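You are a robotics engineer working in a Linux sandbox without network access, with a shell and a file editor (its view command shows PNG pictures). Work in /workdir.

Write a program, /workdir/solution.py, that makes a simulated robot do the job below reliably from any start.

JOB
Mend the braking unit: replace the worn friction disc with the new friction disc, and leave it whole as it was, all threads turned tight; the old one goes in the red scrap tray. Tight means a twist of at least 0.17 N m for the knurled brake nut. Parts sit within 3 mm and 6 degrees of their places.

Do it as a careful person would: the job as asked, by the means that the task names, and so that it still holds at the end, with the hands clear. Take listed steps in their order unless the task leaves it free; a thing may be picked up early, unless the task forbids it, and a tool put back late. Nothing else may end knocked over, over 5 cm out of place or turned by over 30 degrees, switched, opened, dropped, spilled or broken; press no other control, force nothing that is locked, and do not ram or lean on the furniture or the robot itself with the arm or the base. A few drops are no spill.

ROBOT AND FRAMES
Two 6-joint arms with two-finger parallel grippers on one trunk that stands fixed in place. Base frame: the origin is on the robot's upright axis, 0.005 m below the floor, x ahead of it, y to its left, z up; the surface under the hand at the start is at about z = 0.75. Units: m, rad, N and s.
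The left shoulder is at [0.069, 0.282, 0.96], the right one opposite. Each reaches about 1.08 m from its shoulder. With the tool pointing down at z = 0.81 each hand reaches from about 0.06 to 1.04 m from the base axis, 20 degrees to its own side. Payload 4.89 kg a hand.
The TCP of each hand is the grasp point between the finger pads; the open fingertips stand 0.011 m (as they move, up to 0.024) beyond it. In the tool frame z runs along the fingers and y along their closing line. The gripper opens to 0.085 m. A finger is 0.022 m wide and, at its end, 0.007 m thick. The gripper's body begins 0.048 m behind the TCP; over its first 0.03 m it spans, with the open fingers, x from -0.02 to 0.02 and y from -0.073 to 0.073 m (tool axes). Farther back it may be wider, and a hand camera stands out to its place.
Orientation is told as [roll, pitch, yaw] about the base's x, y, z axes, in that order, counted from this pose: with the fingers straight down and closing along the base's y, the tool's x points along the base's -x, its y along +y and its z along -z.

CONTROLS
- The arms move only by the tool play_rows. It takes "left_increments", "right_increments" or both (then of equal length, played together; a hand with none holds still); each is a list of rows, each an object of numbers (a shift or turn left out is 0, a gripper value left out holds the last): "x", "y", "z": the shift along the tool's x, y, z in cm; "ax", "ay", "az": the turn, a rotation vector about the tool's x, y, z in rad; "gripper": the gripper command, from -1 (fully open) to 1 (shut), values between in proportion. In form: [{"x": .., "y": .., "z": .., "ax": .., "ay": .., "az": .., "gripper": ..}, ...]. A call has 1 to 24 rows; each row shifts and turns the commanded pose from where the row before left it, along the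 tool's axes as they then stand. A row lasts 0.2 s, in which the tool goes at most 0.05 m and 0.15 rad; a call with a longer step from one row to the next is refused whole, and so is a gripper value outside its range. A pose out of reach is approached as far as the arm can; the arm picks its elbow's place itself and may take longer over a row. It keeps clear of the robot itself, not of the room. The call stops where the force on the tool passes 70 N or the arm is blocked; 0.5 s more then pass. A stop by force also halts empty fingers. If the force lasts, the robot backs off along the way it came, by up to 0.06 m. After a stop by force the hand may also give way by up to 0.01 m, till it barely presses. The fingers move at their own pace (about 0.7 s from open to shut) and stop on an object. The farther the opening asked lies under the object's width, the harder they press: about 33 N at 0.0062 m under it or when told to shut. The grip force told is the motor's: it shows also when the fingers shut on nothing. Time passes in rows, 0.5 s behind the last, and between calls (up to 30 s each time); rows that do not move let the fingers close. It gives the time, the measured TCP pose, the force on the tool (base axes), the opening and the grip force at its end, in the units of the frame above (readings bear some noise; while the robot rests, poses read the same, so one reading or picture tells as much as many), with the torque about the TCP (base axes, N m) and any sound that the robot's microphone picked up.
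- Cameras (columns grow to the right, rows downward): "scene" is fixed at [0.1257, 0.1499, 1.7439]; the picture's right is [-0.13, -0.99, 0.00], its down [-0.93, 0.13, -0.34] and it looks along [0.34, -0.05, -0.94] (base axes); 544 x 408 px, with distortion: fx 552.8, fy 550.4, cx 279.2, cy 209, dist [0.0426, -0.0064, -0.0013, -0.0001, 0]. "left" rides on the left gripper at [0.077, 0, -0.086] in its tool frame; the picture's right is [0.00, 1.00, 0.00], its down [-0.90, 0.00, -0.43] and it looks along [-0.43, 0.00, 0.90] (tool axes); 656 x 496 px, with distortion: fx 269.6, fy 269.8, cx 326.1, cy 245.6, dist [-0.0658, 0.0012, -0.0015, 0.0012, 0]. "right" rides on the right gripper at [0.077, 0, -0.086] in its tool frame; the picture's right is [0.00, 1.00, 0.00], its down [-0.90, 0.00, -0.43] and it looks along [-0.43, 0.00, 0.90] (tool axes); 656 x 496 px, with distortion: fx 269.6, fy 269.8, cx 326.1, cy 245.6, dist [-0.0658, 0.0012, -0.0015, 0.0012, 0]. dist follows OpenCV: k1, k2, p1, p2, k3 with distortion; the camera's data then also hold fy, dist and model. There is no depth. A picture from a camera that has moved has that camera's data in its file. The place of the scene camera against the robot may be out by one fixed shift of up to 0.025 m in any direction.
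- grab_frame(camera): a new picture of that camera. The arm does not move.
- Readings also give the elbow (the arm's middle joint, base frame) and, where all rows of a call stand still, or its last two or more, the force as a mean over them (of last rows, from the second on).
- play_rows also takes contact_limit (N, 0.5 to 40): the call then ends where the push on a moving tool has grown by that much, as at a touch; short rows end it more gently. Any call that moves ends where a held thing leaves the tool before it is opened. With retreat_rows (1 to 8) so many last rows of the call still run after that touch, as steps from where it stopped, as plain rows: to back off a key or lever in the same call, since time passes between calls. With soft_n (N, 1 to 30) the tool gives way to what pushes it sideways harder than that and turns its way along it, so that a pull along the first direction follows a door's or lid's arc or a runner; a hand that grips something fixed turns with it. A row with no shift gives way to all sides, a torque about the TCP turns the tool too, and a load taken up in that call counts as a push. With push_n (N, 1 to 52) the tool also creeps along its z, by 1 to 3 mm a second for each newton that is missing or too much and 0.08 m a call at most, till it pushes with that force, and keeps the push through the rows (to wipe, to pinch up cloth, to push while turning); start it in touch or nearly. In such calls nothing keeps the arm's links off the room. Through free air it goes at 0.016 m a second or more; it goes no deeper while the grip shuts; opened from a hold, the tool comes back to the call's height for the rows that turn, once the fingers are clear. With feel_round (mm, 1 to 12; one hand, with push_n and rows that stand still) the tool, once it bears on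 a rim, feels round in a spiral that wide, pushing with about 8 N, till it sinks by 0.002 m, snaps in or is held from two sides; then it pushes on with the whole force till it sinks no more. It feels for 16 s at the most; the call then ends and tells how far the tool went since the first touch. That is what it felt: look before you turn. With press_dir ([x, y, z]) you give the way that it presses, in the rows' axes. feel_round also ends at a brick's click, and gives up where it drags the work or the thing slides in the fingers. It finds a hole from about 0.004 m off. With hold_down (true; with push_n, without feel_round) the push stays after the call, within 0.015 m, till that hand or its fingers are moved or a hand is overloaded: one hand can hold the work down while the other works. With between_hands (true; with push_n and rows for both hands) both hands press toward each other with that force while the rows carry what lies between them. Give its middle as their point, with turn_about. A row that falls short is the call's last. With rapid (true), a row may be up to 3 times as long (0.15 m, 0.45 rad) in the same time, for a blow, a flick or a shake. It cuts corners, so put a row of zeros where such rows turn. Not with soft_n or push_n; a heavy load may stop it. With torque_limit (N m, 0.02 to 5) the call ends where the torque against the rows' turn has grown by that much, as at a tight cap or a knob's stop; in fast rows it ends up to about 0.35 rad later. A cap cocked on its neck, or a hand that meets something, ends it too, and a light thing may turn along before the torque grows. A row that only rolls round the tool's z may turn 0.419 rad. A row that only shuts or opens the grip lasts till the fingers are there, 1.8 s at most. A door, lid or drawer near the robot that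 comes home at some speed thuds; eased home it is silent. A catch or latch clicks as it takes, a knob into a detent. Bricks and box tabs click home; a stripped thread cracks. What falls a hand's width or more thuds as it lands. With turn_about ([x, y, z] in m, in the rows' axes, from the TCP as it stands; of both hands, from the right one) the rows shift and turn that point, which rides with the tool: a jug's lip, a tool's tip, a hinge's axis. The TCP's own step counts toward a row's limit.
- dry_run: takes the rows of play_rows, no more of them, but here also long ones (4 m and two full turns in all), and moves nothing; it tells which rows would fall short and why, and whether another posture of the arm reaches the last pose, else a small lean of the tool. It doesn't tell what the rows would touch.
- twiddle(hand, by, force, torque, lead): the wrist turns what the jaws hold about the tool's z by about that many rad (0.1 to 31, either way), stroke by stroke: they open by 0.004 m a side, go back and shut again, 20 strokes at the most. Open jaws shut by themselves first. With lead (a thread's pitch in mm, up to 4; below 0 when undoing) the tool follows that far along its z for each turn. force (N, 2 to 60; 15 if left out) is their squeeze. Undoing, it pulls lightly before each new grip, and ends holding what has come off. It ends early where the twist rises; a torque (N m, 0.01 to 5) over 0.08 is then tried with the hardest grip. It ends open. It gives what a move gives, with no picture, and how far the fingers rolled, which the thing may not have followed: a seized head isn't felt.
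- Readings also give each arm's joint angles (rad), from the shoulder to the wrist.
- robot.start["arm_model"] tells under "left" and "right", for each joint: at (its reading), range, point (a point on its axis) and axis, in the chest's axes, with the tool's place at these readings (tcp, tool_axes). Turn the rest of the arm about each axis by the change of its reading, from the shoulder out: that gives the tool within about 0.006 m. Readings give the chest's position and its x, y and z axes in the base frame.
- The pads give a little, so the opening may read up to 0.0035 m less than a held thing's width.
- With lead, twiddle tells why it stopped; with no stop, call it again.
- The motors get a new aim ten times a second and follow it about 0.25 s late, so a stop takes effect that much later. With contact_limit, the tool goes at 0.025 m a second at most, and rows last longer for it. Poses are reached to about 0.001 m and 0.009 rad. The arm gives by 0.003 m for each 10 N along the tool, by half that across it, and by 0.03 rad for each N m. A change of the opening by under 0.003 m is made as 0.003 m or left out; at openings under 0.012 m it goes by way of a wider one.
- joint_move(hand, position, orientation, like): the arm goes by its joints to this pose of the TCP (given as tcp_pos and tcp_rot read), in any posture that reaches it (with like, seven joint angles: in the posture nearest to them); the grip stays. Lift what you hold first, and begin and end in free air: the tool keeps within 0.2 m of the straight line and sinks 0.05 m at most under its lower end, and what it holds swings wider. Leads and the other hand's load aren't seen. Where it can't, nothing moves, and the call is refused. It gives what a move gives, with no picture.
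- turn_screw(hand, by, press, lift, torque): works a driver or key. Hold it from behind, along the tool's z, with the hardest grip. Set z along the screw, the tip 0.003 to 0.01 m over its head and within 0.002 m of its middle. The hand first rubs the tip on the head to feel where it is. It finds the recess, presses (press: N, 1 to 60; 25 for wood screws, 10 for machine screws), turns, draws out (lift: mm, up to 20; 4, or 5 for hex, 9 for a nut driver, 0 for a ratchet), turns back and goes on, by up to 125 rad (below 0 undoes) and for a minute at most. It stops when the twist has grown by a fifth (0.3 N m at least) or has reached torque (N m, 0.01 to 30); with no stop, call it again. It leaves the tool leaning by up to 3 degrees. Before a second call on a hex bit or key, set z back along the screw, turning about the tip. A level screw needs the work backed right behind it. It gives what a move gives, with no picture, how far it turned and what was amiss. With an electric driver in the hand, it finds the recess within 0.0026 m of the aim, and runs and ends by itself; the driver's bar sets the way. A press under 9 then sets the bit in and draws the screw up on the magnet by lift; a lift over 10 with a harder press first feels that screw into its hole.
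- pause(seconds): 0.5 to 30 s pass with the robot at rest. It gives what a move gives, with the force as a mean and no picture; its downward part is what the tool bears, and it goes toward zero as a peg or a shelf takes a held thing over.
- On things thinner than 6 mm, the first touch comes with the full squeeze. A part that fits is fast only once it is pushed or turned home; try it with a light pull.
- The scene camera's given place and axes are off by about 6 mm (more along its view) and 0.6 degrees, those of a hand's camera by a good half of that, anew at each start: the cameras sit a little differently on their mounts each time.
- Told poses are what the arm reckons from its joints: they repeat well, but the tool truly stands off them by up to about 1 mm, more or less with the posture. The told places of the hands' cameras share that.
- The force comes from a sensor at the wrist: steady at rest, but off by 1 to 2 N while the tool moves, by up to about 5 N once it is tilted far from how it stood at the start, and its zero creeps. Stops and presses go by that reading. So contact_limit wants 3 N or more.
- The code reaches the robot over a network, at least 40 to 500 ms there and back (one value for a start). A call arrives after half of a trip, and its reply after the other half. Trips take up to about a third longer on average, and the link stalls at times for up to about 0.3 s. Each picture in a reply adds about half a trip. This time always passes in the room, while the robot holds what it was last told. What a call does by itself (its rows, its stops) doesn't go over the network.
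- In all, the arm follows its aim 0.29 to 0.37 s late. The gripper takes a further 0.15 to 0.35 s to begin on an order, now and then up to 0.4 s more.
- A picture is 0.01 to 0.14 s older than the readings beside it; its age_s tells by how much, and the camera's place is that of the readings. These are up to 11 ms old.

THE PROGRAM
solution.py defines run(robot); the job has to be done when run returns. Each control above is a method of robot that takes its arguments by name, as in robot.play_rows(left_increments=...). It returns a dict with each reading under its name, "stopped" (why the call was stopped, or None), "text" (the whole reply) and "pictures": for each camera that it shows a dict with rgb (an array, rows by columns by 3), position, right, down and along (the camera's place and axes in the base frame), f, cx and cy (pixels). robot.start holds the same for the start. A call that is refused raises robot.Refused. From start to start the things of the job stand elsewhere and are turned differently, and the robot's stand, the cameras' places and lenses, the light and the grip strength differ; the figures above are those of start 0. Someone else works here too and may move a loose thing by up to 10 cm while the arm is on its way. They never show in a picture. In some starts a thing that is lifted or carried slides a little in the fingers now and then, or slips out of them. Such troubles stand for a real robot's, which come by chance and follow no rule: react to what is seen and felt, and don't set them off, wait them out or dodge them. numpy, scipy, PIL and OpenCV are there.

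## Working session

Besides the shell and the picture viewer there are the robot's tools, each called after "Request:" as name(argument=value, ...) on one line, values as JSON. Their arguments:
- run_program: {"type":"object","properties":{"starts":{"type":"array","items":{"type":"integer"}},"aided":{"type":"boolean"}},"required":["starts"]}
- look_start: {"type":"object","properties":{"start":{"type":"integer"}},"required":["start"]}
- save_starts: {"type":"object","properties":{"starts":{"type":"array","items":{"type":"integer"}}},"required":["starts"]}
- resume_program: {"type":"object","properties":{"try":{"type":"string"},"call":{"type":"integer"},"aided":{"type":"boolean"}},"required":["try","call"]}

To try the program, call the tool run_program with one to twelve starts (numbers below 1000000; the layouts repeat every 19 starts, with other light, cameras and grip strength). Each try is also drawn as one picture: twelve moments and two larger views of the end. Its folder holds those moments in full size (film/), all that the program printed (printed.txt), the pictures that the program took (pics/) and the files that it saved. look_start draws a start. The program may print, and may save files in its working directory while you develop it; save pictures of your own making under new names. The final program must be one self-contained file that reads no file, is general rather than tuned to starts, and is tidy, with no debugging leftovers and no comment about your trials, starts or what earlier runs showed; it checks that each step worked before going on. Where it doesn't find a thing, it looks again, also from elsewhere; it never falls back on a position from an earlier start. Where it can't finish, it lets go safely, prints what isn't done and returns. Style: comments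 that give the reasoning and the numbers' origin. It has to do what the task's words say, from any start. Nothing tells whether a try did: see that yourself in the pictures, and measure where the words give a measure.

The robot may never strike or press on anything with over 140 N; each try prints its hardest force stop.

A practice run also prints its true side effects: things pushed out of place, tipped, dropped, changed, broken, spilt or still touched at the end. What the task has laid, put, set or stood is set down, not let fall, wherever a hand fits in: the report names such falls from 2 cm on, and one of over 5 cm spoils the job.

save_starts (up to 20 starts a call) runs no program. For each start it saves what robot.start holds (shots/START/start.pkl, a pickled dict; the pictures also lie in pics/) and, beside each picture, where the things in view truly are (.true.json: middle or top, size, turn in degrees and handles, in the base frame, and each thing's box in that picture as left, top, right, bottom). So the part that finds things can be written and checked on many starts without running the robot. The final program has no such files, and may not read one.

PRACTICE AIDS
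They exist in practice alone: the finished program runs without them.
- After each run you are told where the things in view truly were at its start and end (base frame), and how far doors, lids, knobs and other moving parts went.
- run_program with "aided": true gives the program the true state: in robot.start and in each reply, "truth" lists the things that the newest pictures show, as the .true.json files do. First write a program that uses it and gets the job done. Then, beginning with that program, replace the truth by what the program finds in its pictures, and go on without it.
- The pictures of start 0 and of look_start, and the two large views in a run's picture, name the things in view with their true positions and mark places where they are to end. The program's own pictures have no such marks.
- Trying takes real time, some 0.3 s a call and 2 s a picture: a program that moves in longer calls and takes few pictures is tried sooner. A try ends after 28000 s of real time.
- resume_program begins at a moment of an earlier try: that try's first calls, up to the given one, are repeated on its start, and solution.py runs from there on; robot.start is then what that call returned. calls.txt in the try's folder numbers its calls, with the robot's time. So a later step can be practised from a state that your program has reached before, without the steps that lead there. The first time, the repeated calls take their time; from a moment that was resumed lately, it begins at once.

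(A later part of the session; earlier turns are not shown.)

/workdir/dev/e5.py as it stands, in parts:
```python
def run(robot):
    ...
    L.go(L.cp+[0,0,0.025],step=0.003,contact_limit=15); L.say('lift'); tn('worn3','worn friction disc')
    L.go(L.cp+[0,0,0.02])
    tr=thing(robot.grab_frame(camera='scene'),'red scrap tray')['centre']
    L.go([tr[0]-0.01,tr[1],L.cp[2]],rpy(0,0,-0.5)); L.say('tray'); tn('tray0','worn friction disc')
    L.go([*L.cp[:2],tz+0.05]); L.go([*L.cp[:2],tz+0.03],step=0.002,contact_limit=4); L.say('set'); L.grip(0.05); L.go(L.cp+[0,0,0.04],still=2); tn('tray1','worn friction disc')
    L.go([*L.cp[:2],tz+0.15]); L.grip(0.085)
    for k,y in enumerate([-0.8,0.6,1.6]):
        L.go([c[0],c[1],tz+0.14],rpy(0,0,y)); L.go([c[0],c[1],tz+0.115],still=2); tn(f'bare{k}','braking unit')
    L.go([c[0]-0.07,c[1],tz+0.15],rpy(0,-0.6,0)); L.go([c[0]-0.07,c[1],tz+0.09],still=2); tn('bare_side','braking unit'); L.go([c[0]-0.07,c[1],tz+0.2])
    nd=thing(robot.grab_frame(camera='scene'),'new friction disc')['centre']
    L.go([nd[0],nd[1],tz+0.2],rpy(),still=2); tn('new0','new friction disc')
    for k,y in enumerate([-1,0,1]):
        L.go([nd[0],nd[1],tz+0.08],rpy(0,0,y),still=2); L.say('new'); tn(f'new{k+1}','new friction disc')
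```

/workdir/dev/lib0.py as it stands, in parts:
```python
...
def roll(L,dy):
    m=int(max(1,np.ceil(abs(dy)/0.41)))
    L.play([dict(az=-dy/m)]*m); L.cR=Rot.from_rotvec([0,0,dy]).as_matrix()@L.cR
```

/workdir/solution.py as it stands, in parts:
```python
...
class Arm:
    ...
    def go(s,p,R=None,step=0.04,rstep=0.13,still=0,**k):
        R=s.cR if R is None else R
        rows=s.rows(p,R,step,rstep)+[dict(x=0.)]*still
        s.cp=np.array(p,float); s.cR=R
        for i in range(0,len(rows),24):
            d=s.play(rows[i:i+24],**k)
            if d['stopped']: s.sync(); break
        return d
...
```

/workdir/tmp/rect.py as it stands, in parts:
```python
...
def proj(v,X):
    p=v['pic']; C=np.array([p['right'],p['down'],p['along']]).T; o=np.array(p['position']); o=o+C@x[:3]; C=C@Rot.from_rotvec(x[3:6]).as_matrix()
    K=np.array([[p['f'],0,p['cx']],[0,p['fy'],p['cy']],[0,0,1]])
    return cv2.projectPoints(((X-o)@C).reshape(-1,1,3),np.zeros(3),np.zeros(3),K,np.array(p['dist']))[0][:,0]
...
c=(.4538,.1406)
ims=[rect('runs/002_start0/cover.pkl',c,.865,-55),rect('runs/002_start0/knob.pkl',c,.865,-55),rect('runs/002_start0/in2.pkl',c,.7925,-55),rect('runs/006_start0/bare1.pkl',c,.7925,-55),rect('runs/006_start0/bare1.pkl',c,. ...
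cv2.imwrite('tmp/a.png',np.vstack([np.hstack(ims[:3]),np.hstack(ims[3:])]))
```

View /workdir/tmp/a.png

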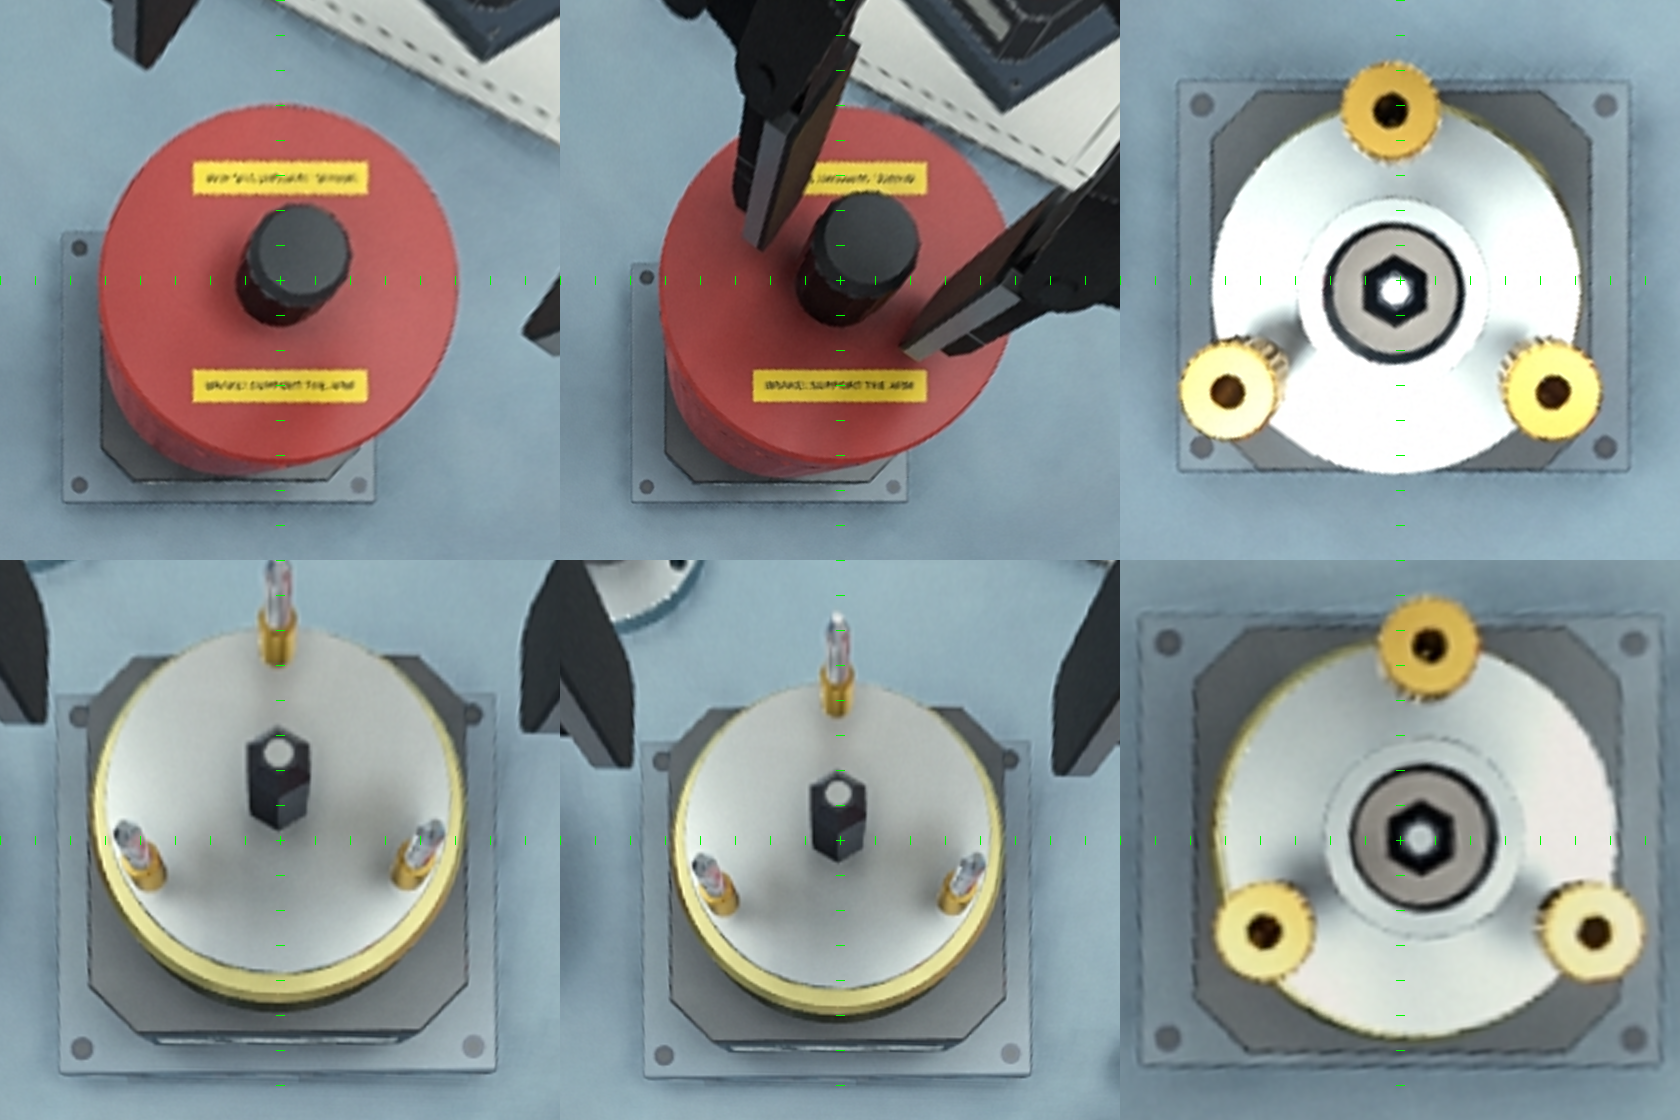

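```bash
cd /workdir; cat > dev/p0_head.py <<'E'
"""Mend the braking unit: swap the worn friction disc for the new one.

The leaflet gives the stack, bottom to top: hex shaft and three studs, friction disc, pressure
plate, three knurled nuts, red cover.  The left hand takes it apart from the top, parks the parts
on bare table, sets the worn disc in the scrap tray and builds the stack up again.

Everything is located by fitting the known outlines of the parts to edges in the hand camera's
pictures, afresh before each grasp and each placing, since things may be moved and may slip.
Poses are 4 x 4 matrices.  A part's frame lies in the middle of its foot, with z up its axis.
"""
import cv2
import numpy as np
from scipy.spatial.transform import Rotation

UP = np.array([0.0, 0.0, 1.0])


# ---------------------------------------------------------------------------------------- poses

def pose(position=(0, 0, 0), turn=(0, 0, 0)):
    """The pose with this position and rotation vector."""
    result = np.eye(4)
    result[:3, :3] = Rotation.from_rotvec(np.array(turn, float)).as_matrix()
    result[:3, 3] = position
    return result


def upright(position, yaw=0.0):
    return pose(position, (0, 0, yaw))


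def raised(frame, height):
    return pose((0, 0, height)) @ frame


def apply(frame, points):
    return np.asarray(points, float) @ frame[:3, :3].T + frame[:3, 3]


def relative(frame, other):
    """The pose `other` as seen from `frame`."""
    return np.linalg.solve(frame, other)


def turn_of(frame):
    return Rotation.from_matrix(frame[:3, :3]).as_rotvec()


def tilt_of(frame):
    return float(np.arccos(np.clip(frame[2, 2], -1, 1)))


def yaw_of(frame):
    """The turn about the frame's own z that is left when its tilt is taken out."""
    return float(np.arctan2(frame[1, 0] - frame[0, 1], frame[0, 0] + frame[1, 1]))


def wrap(angle, period=2 * np.pi):
    return (angle + period / 2) % period - period / 2


def flat_distance(a, b):
    return float(np.hypot(a[0] - b[0], a[1] - b[1]))

E
cat > dev/p1_shapes.py <<'E'

# ---------------------------------------------------------------------------------------- shapes
# Sizes (m) are the parts' own, measured with the jaws and in calibrated pictures.

# How the colour inside an outline differs from the colour outside it, as RGB weights.
ANY = (0, 0, 0)
DARKER = (-0.58, -0.58, -0.58)
GREENER = (0, 1, 0)
BLUER = (0, 0, 1)
REDDER = (0.82, -0.41, -0.41)
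YELLOWER = (0.55, 0.25, -0.8)


def ring(radius, z, tint=ANY, at=(0, 0), count=48):
    """Samples of a circle, one a row: point, outward normal, tint."""
    angles = (np.arange(count) + 0.5) * 2 * np.pi / count
    normals = np.c_[np.cos(angles), np.sin(angles), np.zeros(count)]
    return np.c_[normals * radius + (*at, z), normals, np.tile(tint, (count, 1))]


def polygon(corners, z, tint=ANY, spacing=0.004):
    """Samples of a counter-clockwise polygon, keeping off the corners, which pictures blur."""
    corners = np.array(corners, float)
    rows = []
    for a, b in zip(corners, np.roll(corners, -1, axis=0)):
        length = np.linalg.norm(b - a)
        along = (b - a) / length
        for s in np.linspace(0.0014, length - 0.0014, max(3, round(length / spacing))):
            rows.append([*(a + along * s), z, along[1], -along[0], 0, *tint])
    return np.array(rows)


def rectangle(half_x, half_y, y=0.0):
    return [(half_x, y - half_y), (half_x, y + half_y), (-half_x, y + half_y), (-half_x, y - half_y)]


def on_circle(radius, count):
    """Points spaced evenly round a circle, the first on the y axis."""
    angles = np.pi / 2 + np.arange(count) * 2 * np.pi / count
    return radius * np.c_[np.cos(angles), np.sin(angles)]


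class Shape:
    """Outlines to look for, and the cylinders (x, y, radius, foot, top) that can hide them."""

    def __init__(self, outlines, solids):
        self.points, self.normals, self.tints = np.hsplit(np.vstack(outlines), 3)
        self.solids = solids

    def hides(self, points, eye):
        """Which points are hidden from the eye by this shape; both in the shape's frame."""
        rays = eye - points
        rise = np.where(np.abs(rays[:, 2]) < 1e-9, 1e-9, rays[:, 2])
        hidden = np.zeros(len(points), bool)
        for x, y, radius, foot, top in self.solids:
            a, b = (foot - points[:, 2]) / rise, (top - points[:, 2]) / rise
            enter, leave = np.maximum(np.minimum(a, b), 0), np.maximum(a, b)
            start = points[:, :2] - (x, y)
            nearest = -(start * rays[:, :2]).sum(1) / ((rays[:, :2] ** 2).sum(1) + 1e-12)
            nearest = np.clip(nearest, enter, leave)[:, None]
            miss = np.linalg.norm(start + nearest * rays[:, :2], axis=1)
            hidden |= (leave > 1e-4) & (miss < radius - 0.0002)
        return hidden

E
cat > dev/p2_vision.py <<'E'

# ---------------------------------------------------------------------------------------- vision

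class View:
    """A picture with its camera.  A hand's view also knows the tool's pose and what it holds."""

    def __init__(self, picture):
        self.image = cv2.GaussianBlur(np.asarray(picture["rgb"], np.float32), (0, 0), 0.7)
        self.camera = pose(picture["position"], Rotation.from_matrix(
            np.c_[picture["right"], picture["down"], picture["along"]]).as_rotvec())
        self.focal = np.array([picture["f"], picture.get("fy", picture["f"])])
        self.centre = np.array([picture["cx"], picture["cy"]])
        self.distortion = picture.get("dist", np.zeros(5))
        self.tool = self.gap = self.load = None

    def project(self, points, nudge=None):
        """Pixels of base-frame points; what is behind or far beside the camera falls outside."""
        camera = self.camera if nudge is None else self.camera @ nudge
        local = (points - camera[:3, 3]) @ camera[:3, :3]
        x, y = (local[:, :2] / np.maximum(local[:, 2:], 1e-3)).T
        k1, k2, p1, p2, k3 = self.distortion
        r2 = x * x + y * y
        gain = 1 + r2 * (k1 + r2 * (k2 + r2 * k3))
        pixels = np.c_[x * gain + 2 * p1 * x * y + p2 * (r2 + 2 * x * x),
                       y * gain + 2 * p2 * x * y + p1 * (r2 + 2 * y * y)] * self.focal + self.centre
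        pixels[(local[:, 2] < 0.01) | (r2 > 4)] = -1000
        return pixels

    def sample(self, pixels):
        return cv2.remap(self.image, pixels.astype(np.float32), None, cv2.INTER_LINEAR,
                         borderMode=cv2.BORDER_REPLICATE)

    def shows(self, points, past_load=True):
        """Which points lie in the picture, not behind the gripper nor behind what it holds."""
        pixels = self.project(points)
        size = np.array(self.image.shape[1::-1])
        shown = np.all((pixels > 3) & (pixels < size - 4), axis=1)
        if self.tool is None:
            return shown
        to_tool = np.linalg.inv(self.tool)
        local, eye = apply(to_tool, points), apply(to_tool, self.camera[:3, 3])
        tip = fingertip(self.gap)
        # Follow each ray through the fingers' two sides.  A finger is 7 mm thick at its end, and
        # its linkage spreads outward from about 15 mm behind that.
        for side in (FINGER_HALF_WIDTH, -FINGER_HALF_WIDTH):
            share = np.clip((side - local[:, 0]) / (eye[0] - local[:, 0] + 1e-9), 0, 1)
            x, y, z = (local + share[:, None] * (eye - local)).T
            outward = np.abs(y) - self.gap / 2
            thickness = 0.009 + 0.8 * np.maximum(tip - 0.012 - z, 0)
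            finger = (z < tip + 0.001) & (outward > -0.0008) & (outward < thickness)
            shown &= ~((np.abs(x) < FINGER_HALF_WIDTH + 1e-4) & (finger | (z < -0.03)))
        if past_load and self.load is not None:
            shape, frame = self.load
            to_load = np.linalg.inv(frame)
            shown &= ~shape.hides(apply(to_load, points), apply(to_load, self.camera[:3, 3]))
        return shown

    def edges(self, shape, frame, reach, held):
        """Look `reach` pixels to both sides of each visible outline sample for an edge.

        Gives the samples' numbers, the edges' pixels, the outline's normals in the picture, and
        how far off each edge lies (infinite where there is none).
        """
        points = apply(frame, shape.points)
        index = np.flatnonzero(self.shows(points, past_load=not held))
        if len(index) == 0:
            return index, np.zeros((0, 2)), np.zeros((0, 2)), np.zeros(0)
        outward = shape.normals[index] @ frame[:3, :3].T * 1e-4
        pixels = self.project(points[index])
        along = self.project(points[index] + np.cross(frame[:3, 2], outward)) - pixels
        along /= np.linalg.norm(along, axis=1, keepdims=True) + 1e-12
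        normal = along[:, ::-1] * (1, -1)
        normal *= np.sign(((self.project(points[index] + outward) - pixels) * normal).sum(1))[:, None]

        offsets = np.arange(-reach - 0.5, reach + 0.75, 0.5)
        line = pixels[:, None] + offsets[:, None] * normal[:, None]
        across = (self.sample(line - normal[:, None]) - self.sample(line + normal[:, None])) / 2
        lengthwise = (self.sample(line - along[:, None]) - self.sample(line + along[:, None])) / 2
        tints = shape.tints[index, None]
        size = np.linalg.norm(across, axis=2)
        strength = np.where(tints.any(axis=2), (across * tints).sum(2), size)

        # An edge is a peak of the gradient that stands over the grain (3 grey levels a pixel) and
        # runs the outline's way.  The root keeps a strong neighbour from outbidding a near edge.
        before, middle, after = strength[:, :-2], strength[:, 1:-1], strength[:, 2:]
        aligned = (np.linalg.norm(lengthwise, axis=2) < 0.7 * size)[:, 1:-1]
        peaks = (middle >= before) & (middle > after) & (middle > 3) & aligned
        merit = peaks * np.sqrt(np.abs(middle)) * np.exp(-0.5 * (offsets[1:-1] / reach) ** 2)
        best = np.arange(len(index)), merit.argmax(1)
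        bend = np.minimum(before[best] - 2 * middle[best] + after[best], -1e-6)
        offset = offsets[1:-1][best[1]] + np.clip(0.25 * (before[best] - after[best]) / bend, -0.5, 0.5)
        return index, pixels + offset[:, None] * normal, normal, np.where(peaks[best], offset, np.inf)


def match(shape, frame, views, held=False):
    """The share of the visible outline that has an edge within a pixel of where it should be."""
    offsets = np.concatenate([view.edges(shape, frame, 1.0, held)[3] for view in views])
    return float(np.sum(np.abs(offsets) < 1.0) / max(len(offsets), 0.3 * len(shape.points)))


def fit(shape, frame, views, freedom, axes=np.eye(3), held=False, camera_freedom=None,
        reaches=(7, 5, 3, 2, 1.5, 1.5)):
    """Move a shape till its outlines lie on the edges in the views.

    `freedom` is how far it may be expected to shift and turn along and about `axes`.  With
    `camera_freedom`, the camera's place on the hand is fitted too.  Gives the shape's pose and
    the camera's correction.
    """
    scale = np.r_[freedom, np.zeros(6) if camera_freedom is None else camera_freedom]
    free = np.flatnonzero(scale)
    pivot = apply(frame, (0, 0, shape.points[:, 2].max()))

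    def unpack(values):
        full = np.zeros(12)
        full[free] = values * scale[free]
        moved = pose(pivot + axes @ full[:3], axes @ full[3:6]) @ pose(-pivot) @ frame
        return moved, pose(full[6:9], full[9:])

    def misses(values, found):
        moved, nudge = unpack(values)
        return np.concatenate([
            ((view.project(apply(moved, shape.points[index]), nudge) - pixels) * normal).sum(1)
            for view, (index, pixels, normal) in zip(views, found)])

    values = np.zeros(len(free))
    for reach in reaches:
        moved, nudge = unpack(values)
        found = []
        for view in views:
            # Nudging the camera is the same as moving the shape the opposite way before it.
            seen = view.camera @ relative(view.camera @ nudge, moved)
            *columns, offset = view.edges(shape, seen, reach, held)
            found.append([column[np.isfinite(offset)] for column in columns])
        for _ in range(3):
            miss = misses(values, found)
            slopes = np.array([(misses(values + step, found) - miss) / 1e-3
                               for step in 1e-3 * np.eye(len(free))])
            weighted = slopes / (1 + (miss / (0.3 * reach)) ** 2)   # Cauchy: stray edges fade out
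            values -= np.linalg.solve(weighted @ slopes.T + np.eye(len(free)), weighted @ miss + values)
    return unpack(values)

E
cat > tmp/vis.py <<'E'
import pickle,glob,os
FINGER_HALF_WIDTH=0.011
def fingertip(gap): return 0.024-0.057+np.sqrt(0.057**2-(gap/2-0.0055)**2)
for f in ['p0_head','p1_shapes','p2_vision']: exec(open(f'/workdir/dev/{f}.py').read())
np.set_printoptions(precision=4,suppress=True,linewidth=200)
NUDGE=pose([-0.0003,0.001,-0.0046],[-0.0027,0.0025,0.0036])
def load(f):
    d=pickle.load(open('/workdir/runs/'+f.replace('/','_start0/')+'.pkl','rb')); v=View(d['pic']); v.camera=v.camera@NUDGE
    v.tool=np.eye(4); v.tool[:3,:3]=d['R']; v.tool[:3,3]=d['p']; v.gap=d['gap']; v.rgb=d['pic']['rgb']; v.truth=d['truth']; return v
E
cat > tmp/meas.py <<'E'
exec(open('/workdir/tmp/vis.py').read())
from scipy.optimize import least_squares
def measure(name,make,p0,frame,views,solids=[],reaches=(4,3,2,1.5,1.5)):
    p=np.array(p0,float)
    for reach in reaches:
        sh=Shape([make(*p/1000)],solids); F=[]
        for v in views:
            i,px,n,o=v.edges(sh,frame,reach,False); k=np.isfinite(o); F.append((i[k],px[k],n[k]))
        def f(q):
            P=apply(frame,make(*q/1000)[:,:3]); return np.concatenate([((v.project(P[i])-px)*n).sum(1) for v,(i,px,n) in zip(views,F)])
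        r=least_squares(f,p,loss='cauchy',f_scale=0.3*reach); p=r.x
    print(name,p.round(2),'med',np.median(abs(r.fun)).round(2),'match',round(match(Shape([make(*p/1000)],solids),frame,views),2))
U=upright([.4538,.1406,.75],np.radians(-55))
V=[load(f'003/cal{k}') for k in range(11)]
S=on_circle(.037,3); body=[(0,0,.066,.012,.043),(0,0,.048,.043,.061),(0,0,.043,.06,.081)]+[(*s,.01,.081,.107) for s in S]
poly=lambda c,z,t=ANY,n=12: np.vstack([polygon([a,b],z,t,np.linalg.norm(np.subtract(a,b))/n)[:n] for a,b in zip(c,np.roll(c,-1,0))])
measure('nut holes R r z',lambda R,r,z:np.vstack([ring(r,z,DARKER,s,16) for s in on_circle(R,3)]),[37,3.3,106.5],U,V)
measure('nut outer R r z',lambda R,r,z:np.vstack([ring(r,z,YELLOWER,s,24) for s in on_circle(R,3)]),[37,10,106.5],U,V)
measure('base',lambda a,b,z:poly(rectangle(a,b),z),[75,65,13],U,V,body)
measure('base holes',lambda a,b,r,z:np.vstack([ring(r,z,DARKER,s,12) for s in rectangle(a,b)]),[66,56,4,13],U,V,body)
octa=lambda a,b:[(a,-b),(a,b),(b,a),(-b,a),(-a,b),(-a,-b),(-b,-a),(b,-a)]
measure('octa',lambda a,b,z:poly(octa(a,b),z,DARKER),[54,40,43],U,V,body)
measure('octa any',lambda a,b,z:poly(octa(a,b),z),[54,40,43],U,V,body)
measure('plate rim',lambda r,z:ring(r,z),[43,81],U,V,body)
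measure('collar in',lambda r,z:ring(r,z,DARKER),[16,93],U,V,body)
measure('collar out',lambda r,z:ring(r,z),[21,93],U,V,body)
measure('hex',lambda r,z:poly(on_circle(r,6),z,DARKER,5),[8.3,86],U,V,body)
B=[load(f'006/{k}') for k in ['bare0','bare1','bare2','worn0','bare_side','plate0']]
sh=Shape([poly(octa(.054,.04),.043,DARKER)]+[ring(.004,.0145,DARKER,s,12) for s in rectangle(.0657,.0557)],body[:2])
U2=fit(sh,U,B,[.005,.005,0,0,0,.03])[0]; print(U2[:3,3],np.degrees(yaw_of(U2)))
measure('yellow out',lambda r,z:ring(r,z,YELLOWER),[48,60],U2,B,reaches=(2,1.5,1.5))
measure('yellow foot',lambda r,z:ring(r,z,YELLOWER),[48,43],U2,B,body[1:2],reaches=(2,1.5,1.5))
measure('armature',lambda r,z:ring(r,z,BLUER),[43,66],U2,B[:5])
measure('shaft tip',lambda r,z:ring(r,z,(.58,.58,.58),count=16),[3.3,83],U2,B[:4])
measure('shaft foot',lambda r:poly(on_circle(r,6),.066,DARKER,5),[8],U2,B[:3])
measure('worn lining',lambda r:ring(r,.074,DARKER),[29],U2,[B[3]])
measure('worn hub',lambda r:ring(r,.086),[14],U2,[B[3]])
C=[load('002/cover'),load('002/knob')]
measure('labels',lambda a,b,y,z:np.vstack([poly(rectangle(a,b,s*y),z,GREENER) for s in(-1,1)]),[25,4.5,30,115],U,C)
measure('rim',lambda r,z:ring(r,z,REDDER),[51.5,115],U,C)
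measure('rim any',lambda r,z:ring(r,z),[51.5,115],U,C)
measure('knob',lambda r:ring(r,.134,(-.82,.41,.41)),[13],U,C)
P=[load(f'006/plate{k}') for k in (7,8,9)]
sh=Shape([ring(.043,.006),ring(.016,.018,DARKER)]+[ring(.0037,.006,DARKER,s,12) for s in S],[])
PF=fit(sh,upright([.531,.31,.75],np.radians(-55)),P,[.005,.005,.005,0,0,.03])[0]; print(PF[:3,3],np.degrees(yaw_of(PF)))
measure('p rim',lambda r,z:ring(r,z),[43,6],PF,P)
measure('p collar in',lambda r,z:ring(r,z,DARKER),[16,18],PF,P)
measure('p holes',lambda R,r,z:np.vstack([ring(r,z,DARKER,s,16) for s in on_circle(R,3)]),[37,3.6,6],PF,P)
N=[load(f'006/new{k}') for k in (0,1,2,3)]
sh=Shape([ring(.029,.009,YELLOWER),ring(.014,.02,BLUER),ring(.0076,.02,DARKER)],[(0,0,.014,0,.02)])
NF=fit(sh,upright([.424,.449,.757]),N,[.01,.01,.01,.3,.3,0],reaches=(9,7,7,5,3,2,1.5))[0]; print(apply(NF,[0,0,.01]),np.degrees(tilt_of(NF)))
NF=NF@upright([0,0,0],np.radians(122))
measure('n lining',lambda r,z:ring(r,z,YELLOWER),[29,9],NF,N)
measure('n hub',lambda r,z:ring(r,z,BLUER),[14,20],NF,N)
measure('n hex',lambda r,z:poly(on_circle(r,6),z,DARKER,5),[8.3,20],NF,N)
E
python3 tmp/meas.py
```

```text
nut holes R r z [ 36.79   3.24 106.1 ] med 0.17 match 1.0
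nut outer R r z [ 36.78   9.7  105.36] med 0.3 match 0.8
base [73.04 63.18 13.73] med 0.38 match 0.66
base holes [65.56 55.67  3.76 14.92] med 0.18 match 0.82
octa [55.17 41.07 40.57] med 0.33 match 0.65
octa any [55.15 41.07 40.7 ] med 0.35 match 0.68
plate rim [42.77 80.16] med 0.3 match 0.7
collar in [15.44 91.75] med 0.14 match 0.99
collar out [20.43 91.95] med 0.33 match 0.76
hex [ 8.29 85.18] med 0.13 match 1.0
[0.4527 0.1409 0.75  ] -54.71772938157166
yellow out [48.59 58.37] med 0.32 match 0.75
yellow foot [48.1  42.41] med 0.44 match 0.19
armature [42.27 65.31] med 0.4 match 0.62
shaft tip [ 3.12 83.55] med 0.25 match 1.0
shaft foot [8.18] med 0.38 match 0.59
worn lining [28.98] med 0.23 match 0.69
worn hub [13.96] med 0.19 match 1.0
labels [ 24.96   4.57  29.89 114.32] med 0.17 match 0.98
rim [ 52.22 112.53] med 0.25 match 0.96
rim any [ 50.78 114.19] med 0.3 match 0.84
knob [11.56] med 0.68 match 0.36
[0.5304 0.3112 0.7476] -54.755778669062245
p rim [43.    6.07] med 0.11 match 1.0
p collar in [15.51 18.01] med 0.19 match 1.0
p holes [37.14  3.55  6.01] med 0.14 match 1.0
[0.4237 0.4485 0.7662] 14.977412413003043
n lining [28.82  8.87] med 0.17 match 0.86
n hub [14.09 20.29] med 0.12 match 1.0
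n hex [ 8.24 20.46] med 0.16 match 1.0
```

```bash
cd /workdir; python3 - <<'E'
s=open('dev/p2_vision.py').read()
a=s.index("        if self.tool is None:"); b=s.index("        if past_load and")
s=s[:a]+'''        if self.hand is None:
            return shown
        to_hand = np.linalg.inv(self.hand)
        local, eye = apply(to_hand, points), apply(to_hand, self.camera[:3, 3])
        # Follow each ray through the fingers' two sides.  A finger is 7 mm thick at its end, its
        # linkage spreads outward from 12 mm above that, and 30 mm over the TCP the palm begins.
        for side in (FINGER_HALF_WIDTH, -FINGER_HALF_WIDTH):
            share = np.clip((side - local[:, 0]) / (eye[0] - local[:, 0] + 1e-9), 0, 1)
            x, y, z = (local + share[:, None] * (eye - local)).T
            outward, above_tip = np.abs(y) - self.gap / 2, z + fingertip(self.gap)
            thickness = 0.009 + 0.8 * np.maximum(above_tip - 0.012, 0)
            finger = (above_tip > -0.001) & (outward > -0.0008) & (outward < thickness)
            shown &= ~((np.abs(x) < FINGER_HALF_WIDTH + 1e-4) & (finger | (z > 0.03)))
'''+s[b:]
s=s.replace("self.tool = self.gap","self.hand = self.gap").replace("the tool's pose and","the hand's pose and")
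a=s.index("def match("); b=s.index("def fit(")
s=s[:a]+'''def match(shape, frame, views, held=False, reach=1.0):
    """The share of the visible outline that has an edge within `reach` pixels of its place."""
    offsets = np.concatenate([view.edges(shape, frame, reach, held)[3] for view in views])
    return float(np.sum(np.abs(offsets) < reach) / max(len(offsets), 0.3 * len(shape.points)))


'''+s[b:]
s=s.replace('''    def edges(self''','''    def plan(self, grid):
        """The colours at a grid of base-frame points, and which of them are in sight."""
        points = grid.reshape(-1, 3)
        colours = self.sample(self.project(points).reshape(*grid.shape[:2], 2))
        return colours, self.shows(points).reshape(grid.shape[:2])

    def edges(self''')
s+='''
def level_grid(centre, z, half, step):
    ticks = np.arange(-half, half, step)
    x, y = np.meshgrid(centre[0] + ticks, centre[1] + ticks)
    return np.dstack([x, y, np.full_like(x, z)])


def blobs(kind, views, centre, z, half, count=6):
    """Places at height z where a patch of this kind's colour and size stands out.

    Of several views two have to agree, which rules out the pictures on the standing leaflet.
    """
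    step = 0.003
    grid = level_grid(centre, z, half, step)
    maps = []
    for view in views:
        colours, shown = view.plan(grid)
        usual = np.median(colours[shown], axis=0) if shown.any() else np.ones(3)
        maps.append(kind.colour(colours, usual) * shown)
    likely = np.sort(maps, axis=0)[-min(2, len(maps))].astype(np.float32)
    size = int((1.3 * kind.radius + 0.01) / step)
    radii = np.hypot(*np.mgrid[-size:size + 1, -size:size + 1]) * step
    inside, around = radii < kind.radius, (radii > 1.15 * kind.radius + 0.004) & (radii < size * step)
    score = cv2.filter2D(likely, -1, inside / inside.sum() - around / around.sum())
    for _ in range(count):
        best = np.unravel_index(score.argmax(), score.shape)
        if score[best] < 0.15:
            return
        yield grid[best]
        score[np.linalg.norm(grid - grid[best], axis=2) < 1.2 * kind.radius] = 0


def recognise(kind, guess, views, leeway):
    """The pose near a guess that fits the views best, and how well it does.

    The round outlines go first, as they look alike at any turn; of the turns that look alike in
    all outlines, the one nearest to the guess is taken.
    """
    shift, rise, tilt = leeway
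    frame = guess
    if kind.rounds:
        frame = fit(kind.rounds, frame, views, [shift, shift, 0, 0, 0, 0], reaches=(10, 7))[0]
        frame = fit(kind.rounds, frame, views, [shift, shift, rise, tilt, tilt, 0])[0]
    if kind.period:
        turns = [frame @ upright((0, 0, 0), turn)
                 for turn in np.arange(-kind.period / 2, kind.period / 2, 0.05)]
        reach = 2.0 if kind.rounds else 7.0
        frame = max(turns, key=lambda turned: match(kind.shape, turned, views, reach=reach))
        frame = fit(kind.shape, frame, views, [shift, shift, rise, tilt, tilt, 0.2],
                    reaches=(2 * reach, reach, 2, 1.5, 1.5))[0]
    return frame, match(kind.shape, frame, views)


def detect(kind, views, near, half, leeway):
    """The poses of all things of a kind that stand about as high as `near`, the nearest first."""
    found = []
    for place in blobs(kind, views, near[:3, 3], near[2, 3] + kind.face, half):
        frame, quality = recognise(kind, upright(place - kind.face * UP, yaw_of(near)), views, leeway)
        if quality > kind.quality and abs(frame[2, 3] - near[2, 3]) < 0.03 and tilt_of(frame) < 0.6:
            found.append(frame)
    return sorted(found, key=lambda frame: flat_distance(frame[:3, 3], near[:3, 3]))

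'''
open('dev/p2_vision.py','w').write(s)
E
cat > dev/p1b_kinds.py <<'E'

def ramp(values, low, high):
    return np.clip((values - low) / (high - low), 0, 1)


def shares(colours):
    """Red, green and blue as shares of their sum, which light and shade leave alone."""
    return np.moveaxis(colours / (colours.sum(-1, keepdims=True) + 15), -1, 0)


# How likely a colour is to be a thing's.  The limits are wide, since the colours shift from start
# to start and only propose places; outlines decide.  `usual` is the picture's median, the table.

def red(colours, usual):
    r, g, b = shares(colours)
    return ramp(r - np.maximum(g, b), 0.06, 0.14) * ramp(g - b, 0.16, 0.1)


def golden(colours, usual):
    r, g, b = shares(colours)
    return ramp(np.minimum(r, g) - b, 0.01, 0.07)


def silvery(colours, usual):
    (r, g, b), (usual_r, usual_g, usual_b) = shares(colours), shares(usual)
    return ramp((r - b) - (usual_r - usual_b), 0.015, 0.05) * ramp(r - b, 0.14, 0.08)


def dark(colours, usual):
    r, g, b = shares(colours)
    return ramp(colours.sum(-1) / usual.sum(), 0.95, 0.7) * ramp(r - g, 0.2, 0.1)


class Kind:
    """What a thing looks like, and how it is held.

    rounds, marks: outlines that do not, and that do, show its turn; period: the turn after which
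    it looks the same; colour, radius, face: colour, size and height of its largest patch;
    quality: the least match that counts as seen; width, depth: the diameter of the cylinder on
    top by which it is gripped, and how far down that the fingertips go.
    """

    def __init__(self, rounds, marks, solids, period, colour, radius, face, quality,
                 width=None, depth=None):
        self.rounds = Shape(rounds, solids) if rounds else None
        self.shape = Shape(rounds + marks, solids)
        self.height = max([solid[4] for solid in solids], default=face)
        self.period, self.colour, self.radius, self.face = period, colour, radius, face
        self.quality, self.width, self.depth = quality, width, depth


STUDS = on_circle(0.037, 3)
HEXAGON = on_circle(0.0083, 6)      # the shaft's corners point at the studs

# Heights over the table at which each part's foot sits in the unit.
COVER_SEAT, DISC_SEAT, PLATE_SEAT, NUT_SEAT = 0.043, 0.066, 0.075, 0.081
STUD_TOP = 0.090
THREAD, PITCH = 0.006, 0.001        # a nut runs six turns, and then stands on the stud's point
TRAY_FLOOR = 0.004

COVER = Kind([ring(0.0523, 0.0705, REDDER, count=72)],
             [polygon(rectangle(0.025, 0.0045, y), 0.0722, GREENER) for y in (-0.03, 0.03)],
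             [(0, 0, 0.0523, 0, 0.0705), (0, 0, 0.013, 0.07, 0.092)],
             np.pi, red, 0.0525, 0.072, 0.6, width=0.026, depth=0.016)
NUT = Kind([ring(0.0098, 0.0254, YELLOWER, count=32), ring(0.0033, 0.026, DARKER, count=24)], [],
           [(0, 0, 0.0065, 0, 0.014), (0, 0, 0.0098, 0.014, 0.0254), (0, 0, 0.003, 0.02, 0.026)],
           None, golden, 0.011, 0.026, 0.6, width=0.02, depth=0.0105)
PLATE = Kind([ring(0.043, 0.006), ring(0.0155, 0.018, count=36)],
             [ring(0.0036, 0.006, at=stud, count=12) for stud in STUDS],
             [(0, 0, 0.043, 0, 0.006), (0, 0, 0.021, 0.006, 0.018)],
             2 * np.pi / 3, silvery, 0.043, 0.006, 0.6, width=0.042, depth=0.0098)
TRAY = Kind([], [polygon(rectangle(0.07, 0.06), 0.025, REDDER, 0.006)], [], np.pi, red, 0.068, 0.02, 0.45)


def disc_kind(colour, lining, hub):
    return Kind([ring(0.029, 0.009, lining), ring(0.014, 0.02, hub, count=36)],
                [polygon(HEXAGON, 0.02, DARKER, 0.0014)],
                [(0, 0, 0.029, 0, 0.009), (0, 0, 0.014, 0.009, 0.02)],
                np.pi / 3, colour, 0.029, 0.009, 0.6, width=0.028, depth=0.009)


NEW_DISC = disc_kind(golden, YELLOWER, BLUER)
WORN_DISC = disc_kind(dark, ANY, ANY)


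def unit_kind(disc, plate, nuts):
    """The open unit, with or without disc and plate, and with nuts on the studs listed."""
    flange = [(x * np.cos(a) - y * np.sin(a), x * np.sin(a) + y * np.cos(a))
              for a in np.arange(4) * np.pi / 2 for x, y in ((0.0552, -0.041), (0.0552, 0.041))]
    rounds = [ring(0.0486, 0.0593, YELLOWER)]
    marks = [polygon(flange, 0.0415, DARKER, 0.009)]
    marks += [ring(0.0038, 0.0158, DARKER, bolt, 12) for bolt in rectangle(0.0657, 0.0557)]
    solids = [(0, 0, 0.055, 0.012, 0.041), (0, 0, 0.0486, 0.041, 0.0593), (0, 0, 0.0425, 0.06, 0.066)]
    if plate:
        rounds += [ring(0.043, NUT_SEAT), ring(0.0155, PLATE_SEAT + PLATE.height, DARKER)]
        solids += [(0, 0, 0.043, PLATE_SEAT, NUT_SEAT), (0, 0, 0.021, NUT_SEAT, 0.086)]
    else:
        rounds += [ring(0.0425, DISC_SEAT, BLUER)]
        solids += [(*stud, 0.0045, DISC_SEAT, STUD_TOP) for stud in STUDS]
    if disc:
        marks += [polygon(HEXAGON, DISC_SEAT + NEW_DISC.height, DARKER, 0.0014)]
    else:
        marks += [ring(0.0032, 0.0844, count=24)]   # the bright end of the shaft
    for stud in STUDS[sorted(nuts)]:
        marks += [ring(0.0033, NUT_SEAT + NUT.height, DARKER, stud, 24)]
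        solids += [(*stud, 0.01, NUT_SEAT, NUT_SEAT + NUT.height)]
    return Kind(rounds, marks, solids, np.pi, silvery, 0.045, 0.07, 0.5)

E
cat > dev/p3_arm.py <<'E'

# ---------------------------------------------------------------------------------------- the arm
# A hand's frame is its TCP with the orientation as the robot tells it: with the fingers down its
# z points up, the jaws close along its y, and the camera sits on its -x side.

TO_TOOL = np.array([-1.0, 1.0, -1.0])
FINGER_HALF_WIDTH = 0.011
FULL_GAP = 0.085
WRIST_SWING = 2.8       # the last joint's stops are at 3.05 rad


def fingertip(gap):
    """How far the tips stand beyond the TCP: 11 mm open, 24 mm shut, swinging on 57 mm links."""
    return 0.024 - 0.057 + np.sqrt(0.057 ** 2 - (gap / 2 - 0.0055) ** 2)


class Mishap(Exception):
    """A step went wrong in a way that a fresh look and another go may put right."""


class GiveUp(Exception):
    """The job cannot be finished."""


class Arm:
    """One arm: straight moves to poses, the jaws and the hand's camera."""

    def __init__(self, robot, side):
        self.robot, self.side = robot, side
        self.take(robot.start)
        self.aim = self.hand        # rows count from the commanded pose, so that is kept track of
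        self.told_mount = relative(self.hand, View(robot.start["pictures"][side]).camera)
        self.correction = np.eye(4)
        self.load = None            # (kind, pose in the hand) of what the jaws carry

        model = robot.start["arm_model"][side]
        point, across = np.array(model["point"]), np.array(model["axis"][1])
        self.base = point[0] + robot.start["chest position"]
        self.side_offset = (point[0] - point[6]) @ across
        self.wrist_link = (point[6] - point[5]) @ np.array(model["axis"][5])
        self.hand_length = (point[5] - model["tcp"]) @ self.hand[:3, 2]
        links = np.cross(point[[3, 4]] - point[[1, 3]], across)
        self.span = np.linalg.norm(links, axis=1).sum() - 0.005     # keeps the elbow a little bent

    def take(self, reply):
        def reading(name):
            return reply[f"{self.side}_{name}"]
        self.hand = pose(reading("tcp_pos"), Rotation.from_euler("xyz", reading("tcp_rot")).as_rotvec())
        self.gap, self.twist = reading("finger_gap"), reading("torque")[2]
        self.wrist, self.clock = reading("joint angles")[-1], reply["clock"]

    def posture(self, hand):
        """For a pose of the hand: the arm's heading, its stretch and the last joint's angle."""
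        wrist = apply(hand, (0, 0, self.hand_length)) - self.base
        heading = np.arctan2(wrist[1], wrist[0]) + np.arcsin(
            np.clip(self.side_offset / np.hypot(*wrist[:2]), -1, 1))
        across = np.array([-np.sin(heading), np.cos(heading), 0])
        outward = np.cross(across, hand[:3, 2])
        outward /= np.linalg.norm(outward)
        stretch = np.linalg.norm(np.cross(wrist - abs(self.wrist_link) * outward, across))
        return heading, stretch, np.arctan2(-outward @ hand[:3, 1], outward @ hand[:3, 0])

    def reaches(self, hand):
        _, stretch, wrist = self.posture(hand)
        return 0.17 < stretch < self.span and abs(wrist) < 3.0      # 0.17: the elbow folded up

    def facing(self, position, wrist=0.0):
        """The hand at a position, fingers down, with the last joint at this angle."""
        return upright(position, self.posture(upright(position))[0] + wrist)

    def within_reach(self, hand):
        """The pose itself, or the nearest one toward the shoulder that the arm reaches."""
        for _ in range(4):
            heading, stretch, _ = self.posture(hand)
            excess = max(stretch - self.span, 0)
            hand = pose((-excess * np.cos(heading), -excess * np.sin(heading), 0)) @ hand
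        return hand

    def row_to(self, target):
        """The row that takes the aim to a pose, rounded as the robot does so as not to drift."""
        step = relative(self.aim, target)
        shift, turn = np.round(step[:3, 3], 4), np.round(turn_of(step), 3)
        self.aim = self.aim @ pose(shift, turn)
        values = np.r_[shift * TO_TOOL * 100, turn * TO_TOOL]
        return dict(zip(("x", "y", "z", "ax", "ay", "az"), values.tolist()))

    def play(self, rows, **options):
        """Play rows; True if they ended early at the touch or the twist that was asked for."""
        for first in range(0, len(rows), 24):
            reply = self.robot.play_rows(**{f"{self.side}_increments": rows[first:first + 24]}, **options)
            self.take(reply)
            if reply["stopped"]:
                self.aim = self.hand
            if self.load and self.gap < self.load[0].width / 2:
                self.load = None
                raise Mishap("it slipped out of the fingers")
            if reply["stopped"]:
                if "asked" not in reply["stopped"]:
                    raise Mishap(reply["stopped"])
                return True
        return False

    def move(self, target, step=0.04, settle=False):
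        """Go straight to a pose, easing in and out, turning the way the last joint allows."""
        start = self.aim
        (heading, _, _), (new_heading, _, new_wrist) = self.posture(start), self.posture(target)
        swing = new_wrist - self.wrist + wrap(new_heading - heading)
        swing += wrap(yaw_of(target) - yaw_of(start) - swing)
        tilt, new_tilt = (turn_of(f @ upright((0, 0, 0), -yaw_of(f))) for f in (start, target))
        shift = target[:3, 3] - start[:3, 3]
        need = max(np.linalg.norm(shift) / step, np.linalg.norm([swing, *(new_tilt - tilt)]) / 0.13)
        paces = np.ones(1) if need < 0.3 else np.r_[0.35, np.ones(int(need + 0.3)), 0.35]
        rows = [self.row_to(pose(start[:3, 3] + s * shift, tilt + s * (new_tilt - tilt))
                            @ upright((0, 0, 0), yaw_of(start) + s * swing))
                for s in np.cumsum(paces) / paces.sum()]
        self.play(rows + [{"x": 0.0}] * (2 if settle else 0))
        # At rest in free air the hand is where it is told to be, give or take the joints' friction.
        error = relative(self.aim, self.hand)
        if settle and (np.linalg.norm(error[:3, 3]) > 0.0007 or np.linalg.norm(turn_of(error)) > 0.006):
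            self.aim = self.hand

    def feel(self, shift, force, fine=0.012):
        """Shift the hand till it meets a force; True if it did.  The last stretch goes slowly."""
        start, length = self.aim, np.linalg.norm(shift)
        way, coarse = shift / length, max(length - fine, 0)
        marks = np.r_[np.linspace(0, coarse, int(np.ceil(coarse / 0.008)) + 1)[1:],
                      np.linspace(coarse, length, int(np.ceil((length - coarse) / 0.0015)) + 1)[1:]]
        touched = self.play([self.row_to(pose(way * s) @ start) for s in marks], contact_limit=force)
        if touched:
            self.aim = pose(way * ((self.hand[:3, 3] - start[:3, 3]) @ way)) @ start
        return touched

    def roll_rows(self, angle, rise=0.0, step=0.4):
        """Rows that turn the hand about its own axis; counter-clockwise from above is positive."""
        start, count = self.aim, max(1, int(np.ceil(abs(angle) / step - 0.03)))
        return [self.row_to(start @ upright((0, 0, rise * s), angle * s))
                for s in np.arange(1, count + 1) / count]

    @staticmethod
    def jaw_rows(gap):
        return [{"gripper": float(np.clip(1 - 2 * gap / FULL_GAP, -1, 1))}]

    def jaws(self, gap):
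        self.load = None
        if abs(self.gap - gap) > 0.003:
            self.play(self.jaw_rows(gap))

    def look(self):
        view = View(self.robot.grab_frame(camera=self.side)["pictures"][self.side])
        view.hand, view.gap = view.camera @ np.linalg.inv(self.told_mount), self.gap
        view.camera = view.camera @ self.correction
        if self.load:
            view.load = self.load[0].shape, view.hand @ self.load[1]
        return view

E
cat > dev/p4_job.py <<'E'

# ---------------------------------------------------------------------------------------- the job

CARRY_HEIGHT = 0.122        # clears the nuts on the open unit, 0.107 m over the table
SURVEY_HEIGHT = 0.32        # clears the leaflet, which stands 0.265 m high
TIGHT = 0.17                # N m, from the task
TWIST_WANTED = 0.21         # over that by three times the torque reading's noise
TRIES = 6

# How far a sought thing may be from the guess: shift, height, tilt.
STANDING = (0.02, 0.0, 0.0)
LYING_ABOUT = (0.02, 0.004, 0.2)    # it may lie on the spares board, or half on it

# Balls (x, y, z, radius) round what stands out from the hand: the camera and the knuckles.
HAND_BALLS = np.array([(-0.08, 0, 0.095, 0.032), (0, 0.052, 0.055, 0.024), (0, -0.052, 0.055, 0.024),
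                       (0, 0.03, 0.015, 0.016), (0, -0.03, 0.015, 0.016), (0, 0, 0.11, 0.045)])


class Part:
    """A loose thing and where it was last seen or put."""

    def __init__(self, name, kind):
        self.name, self.kind, self.frame = name, kind, None


class Job:
    def __init__(self, robot):
        self.robot = robot
        self.arm, self.idle_arm = Arm(robot, "left"), Arm(robot, "right")
        self.table = 0.75           # as told, till the cover is touched
        self.unit = None
        self.cover, self.plate = Part("cover", COVER), Part("pressure plate", PLATE)
        self.worn, self.new = Part("worn disc", WORN_DISC), Part("new disc", NEW_DISC)
        self.nuts = [Part(f"nut {number + 1}", NUT) for number in range(len(STUDS))]
        self.tray = Part("scrap tray", TRAY)
        self.parts = [self.cover, self.plate, self.worn, self.new, self.tray, *self.nuts]
        self.fitted = {self.cover, self.plate, self.worn, *self.nuts}
        self.seats = {self.cover: (0, 0, COVER_SEAT), self.plate: (0, 0, PLATE_SEAT),
                      self.worn: (0, 0, DISC_SEAT), self.new: (0, 0, DISC_SEAT),
                      **{nut: (*stud, NUT_SEAT) for nut, stud in zip(self.nuts, STUDS)}}
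        self.views = []             # (time, view) of the latest pictures

    def seat(self, part):
        return self.unit @ pose(self.seats[part])

    # ---- getting about

    def look(self):
        view = self.arm.look()
        self.views = self.views[-7:] + [(self.arm.clock, view)]
        return view

    def travel_height(self):
        """The TCP's height at which the fingers and their load pass over the unit."""
        if self.arm.load:
            return self.table + CARRY_HEIGHT + self.arm.load[0].height + 0.024 - self.arm.load[0].depth
        return self.table + (0.15 if self.cover in self.fitted else CARRY_HEIGHT) + 0.024

    def travel(self, target):
        """Go to a pose by way of the travel height, and come to rest there."""
        arm = self.arm
        step = 0.03 if arm.load else 0.045
        turn = np.linalg.norm(turn_of(relative(arm.aim, target)))
        if flat_distance(arm.aim[:3, 3], target[:3, 3]) > 0.02 or turn > 0.4:
            for end in (arm.aim, target):
                lack = self.travel_height() - end[2, 3]
                if lack > 0.002:
                    arm.move(arm.within_reach(raised(end, lack)), step)
        arm.move(target, step, settle=True)

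    def look_from(self, position, wrist=0.0):
        self.travel(self.arm.within_reach(self.arm.facing(position, wrist)))
        return self.look()

    def clearance(self, hand, but=None):
        """How far the hand's bulk stays from the table, the unit and the parked cover."""
        centres, radii = apply(hand, HAND_BALLS[:, :3]), HAND_BALLS[:, 3]
        blocks = [(self.unit, 0.07, COVER_SEAT), (self.unit, 0.049, NUT_SEAT + NUT.height)]
        if self.cover is not but:
            blocks += [(self.cover.frame, COVER.radius, COVER.face), (self.cover.frame, 0.013, COVER.height)]
        gaps = [centres[:, 2] - self.table]
        for frame, radius, top in blocks:
            x, y, z = (centres - frame[:3, 3]).T
            if flat_distance(frame[:3, 3], hand[:3, 3]) > radius:
                gaps.append(np.hypot(np.maximum(np.hypot(x, y) - radius, 0), np.maximum(z - top, 0)))
        return float(np.min(gaps - radii))

    # ---- finding things

    def find_cover(self):
        """Find the closed unit roughly: in the first pictures, else from other places."""
        near = pose((0.6, 0.1, self.table + COVER_SEAT))
        views = [View(picture) for picture in self.robot.start["pictures"].values()]
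        if self.cover.frame is not None:
            views, near = [], self.cover.frame
        posts = [near[:2, 3], (0.45, 0.5), (0.75, 0.3), (0.45, 0.0), (0.7, -0.05), None]
        for post in posts:
            for view in views:
                for frame in detect(COVER, [view], near, 0.6, (0.02, 0.01, 0.0)):
                    return frame
            if post is not None:
                views = [self.look_from((*post, self.table + SURVEY_HEIGHT)),
                         View(self.robot.grab_frame(camera="scene")["pictures"]["scene"])]
        raise Mishap("the braking unit is not to be seen")

    def calibrate(self):
        """Find the unit, the table's height and the true place of the hand's camera.

        The camera's told place is some 3 mm out.  Seen from all round the cover must stay put,
        which fixes all of that but the height; a touch on the cover's knob gives the height.
        """
        arm, cover = self.arm, self.cover
        arm.jaws(FULL_GAP)
        cover.frame = self.find_cover()
        view = self.look_from(cover.frame[:3, 3] + 0.24 * UP)
        cover.frame = next(iter(detect(COVER, [view], cover.frame, 0.3, (0.02, 0.01, 0.0))), cover.frame)
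        knob = apply(cover.frame, (0, 0, COVER.height))
        left = arm.facing(knob)[:3, 1]
        views = [self.look_from(knob + height * UP + aside * left, wrist) for height, aside, wrist in
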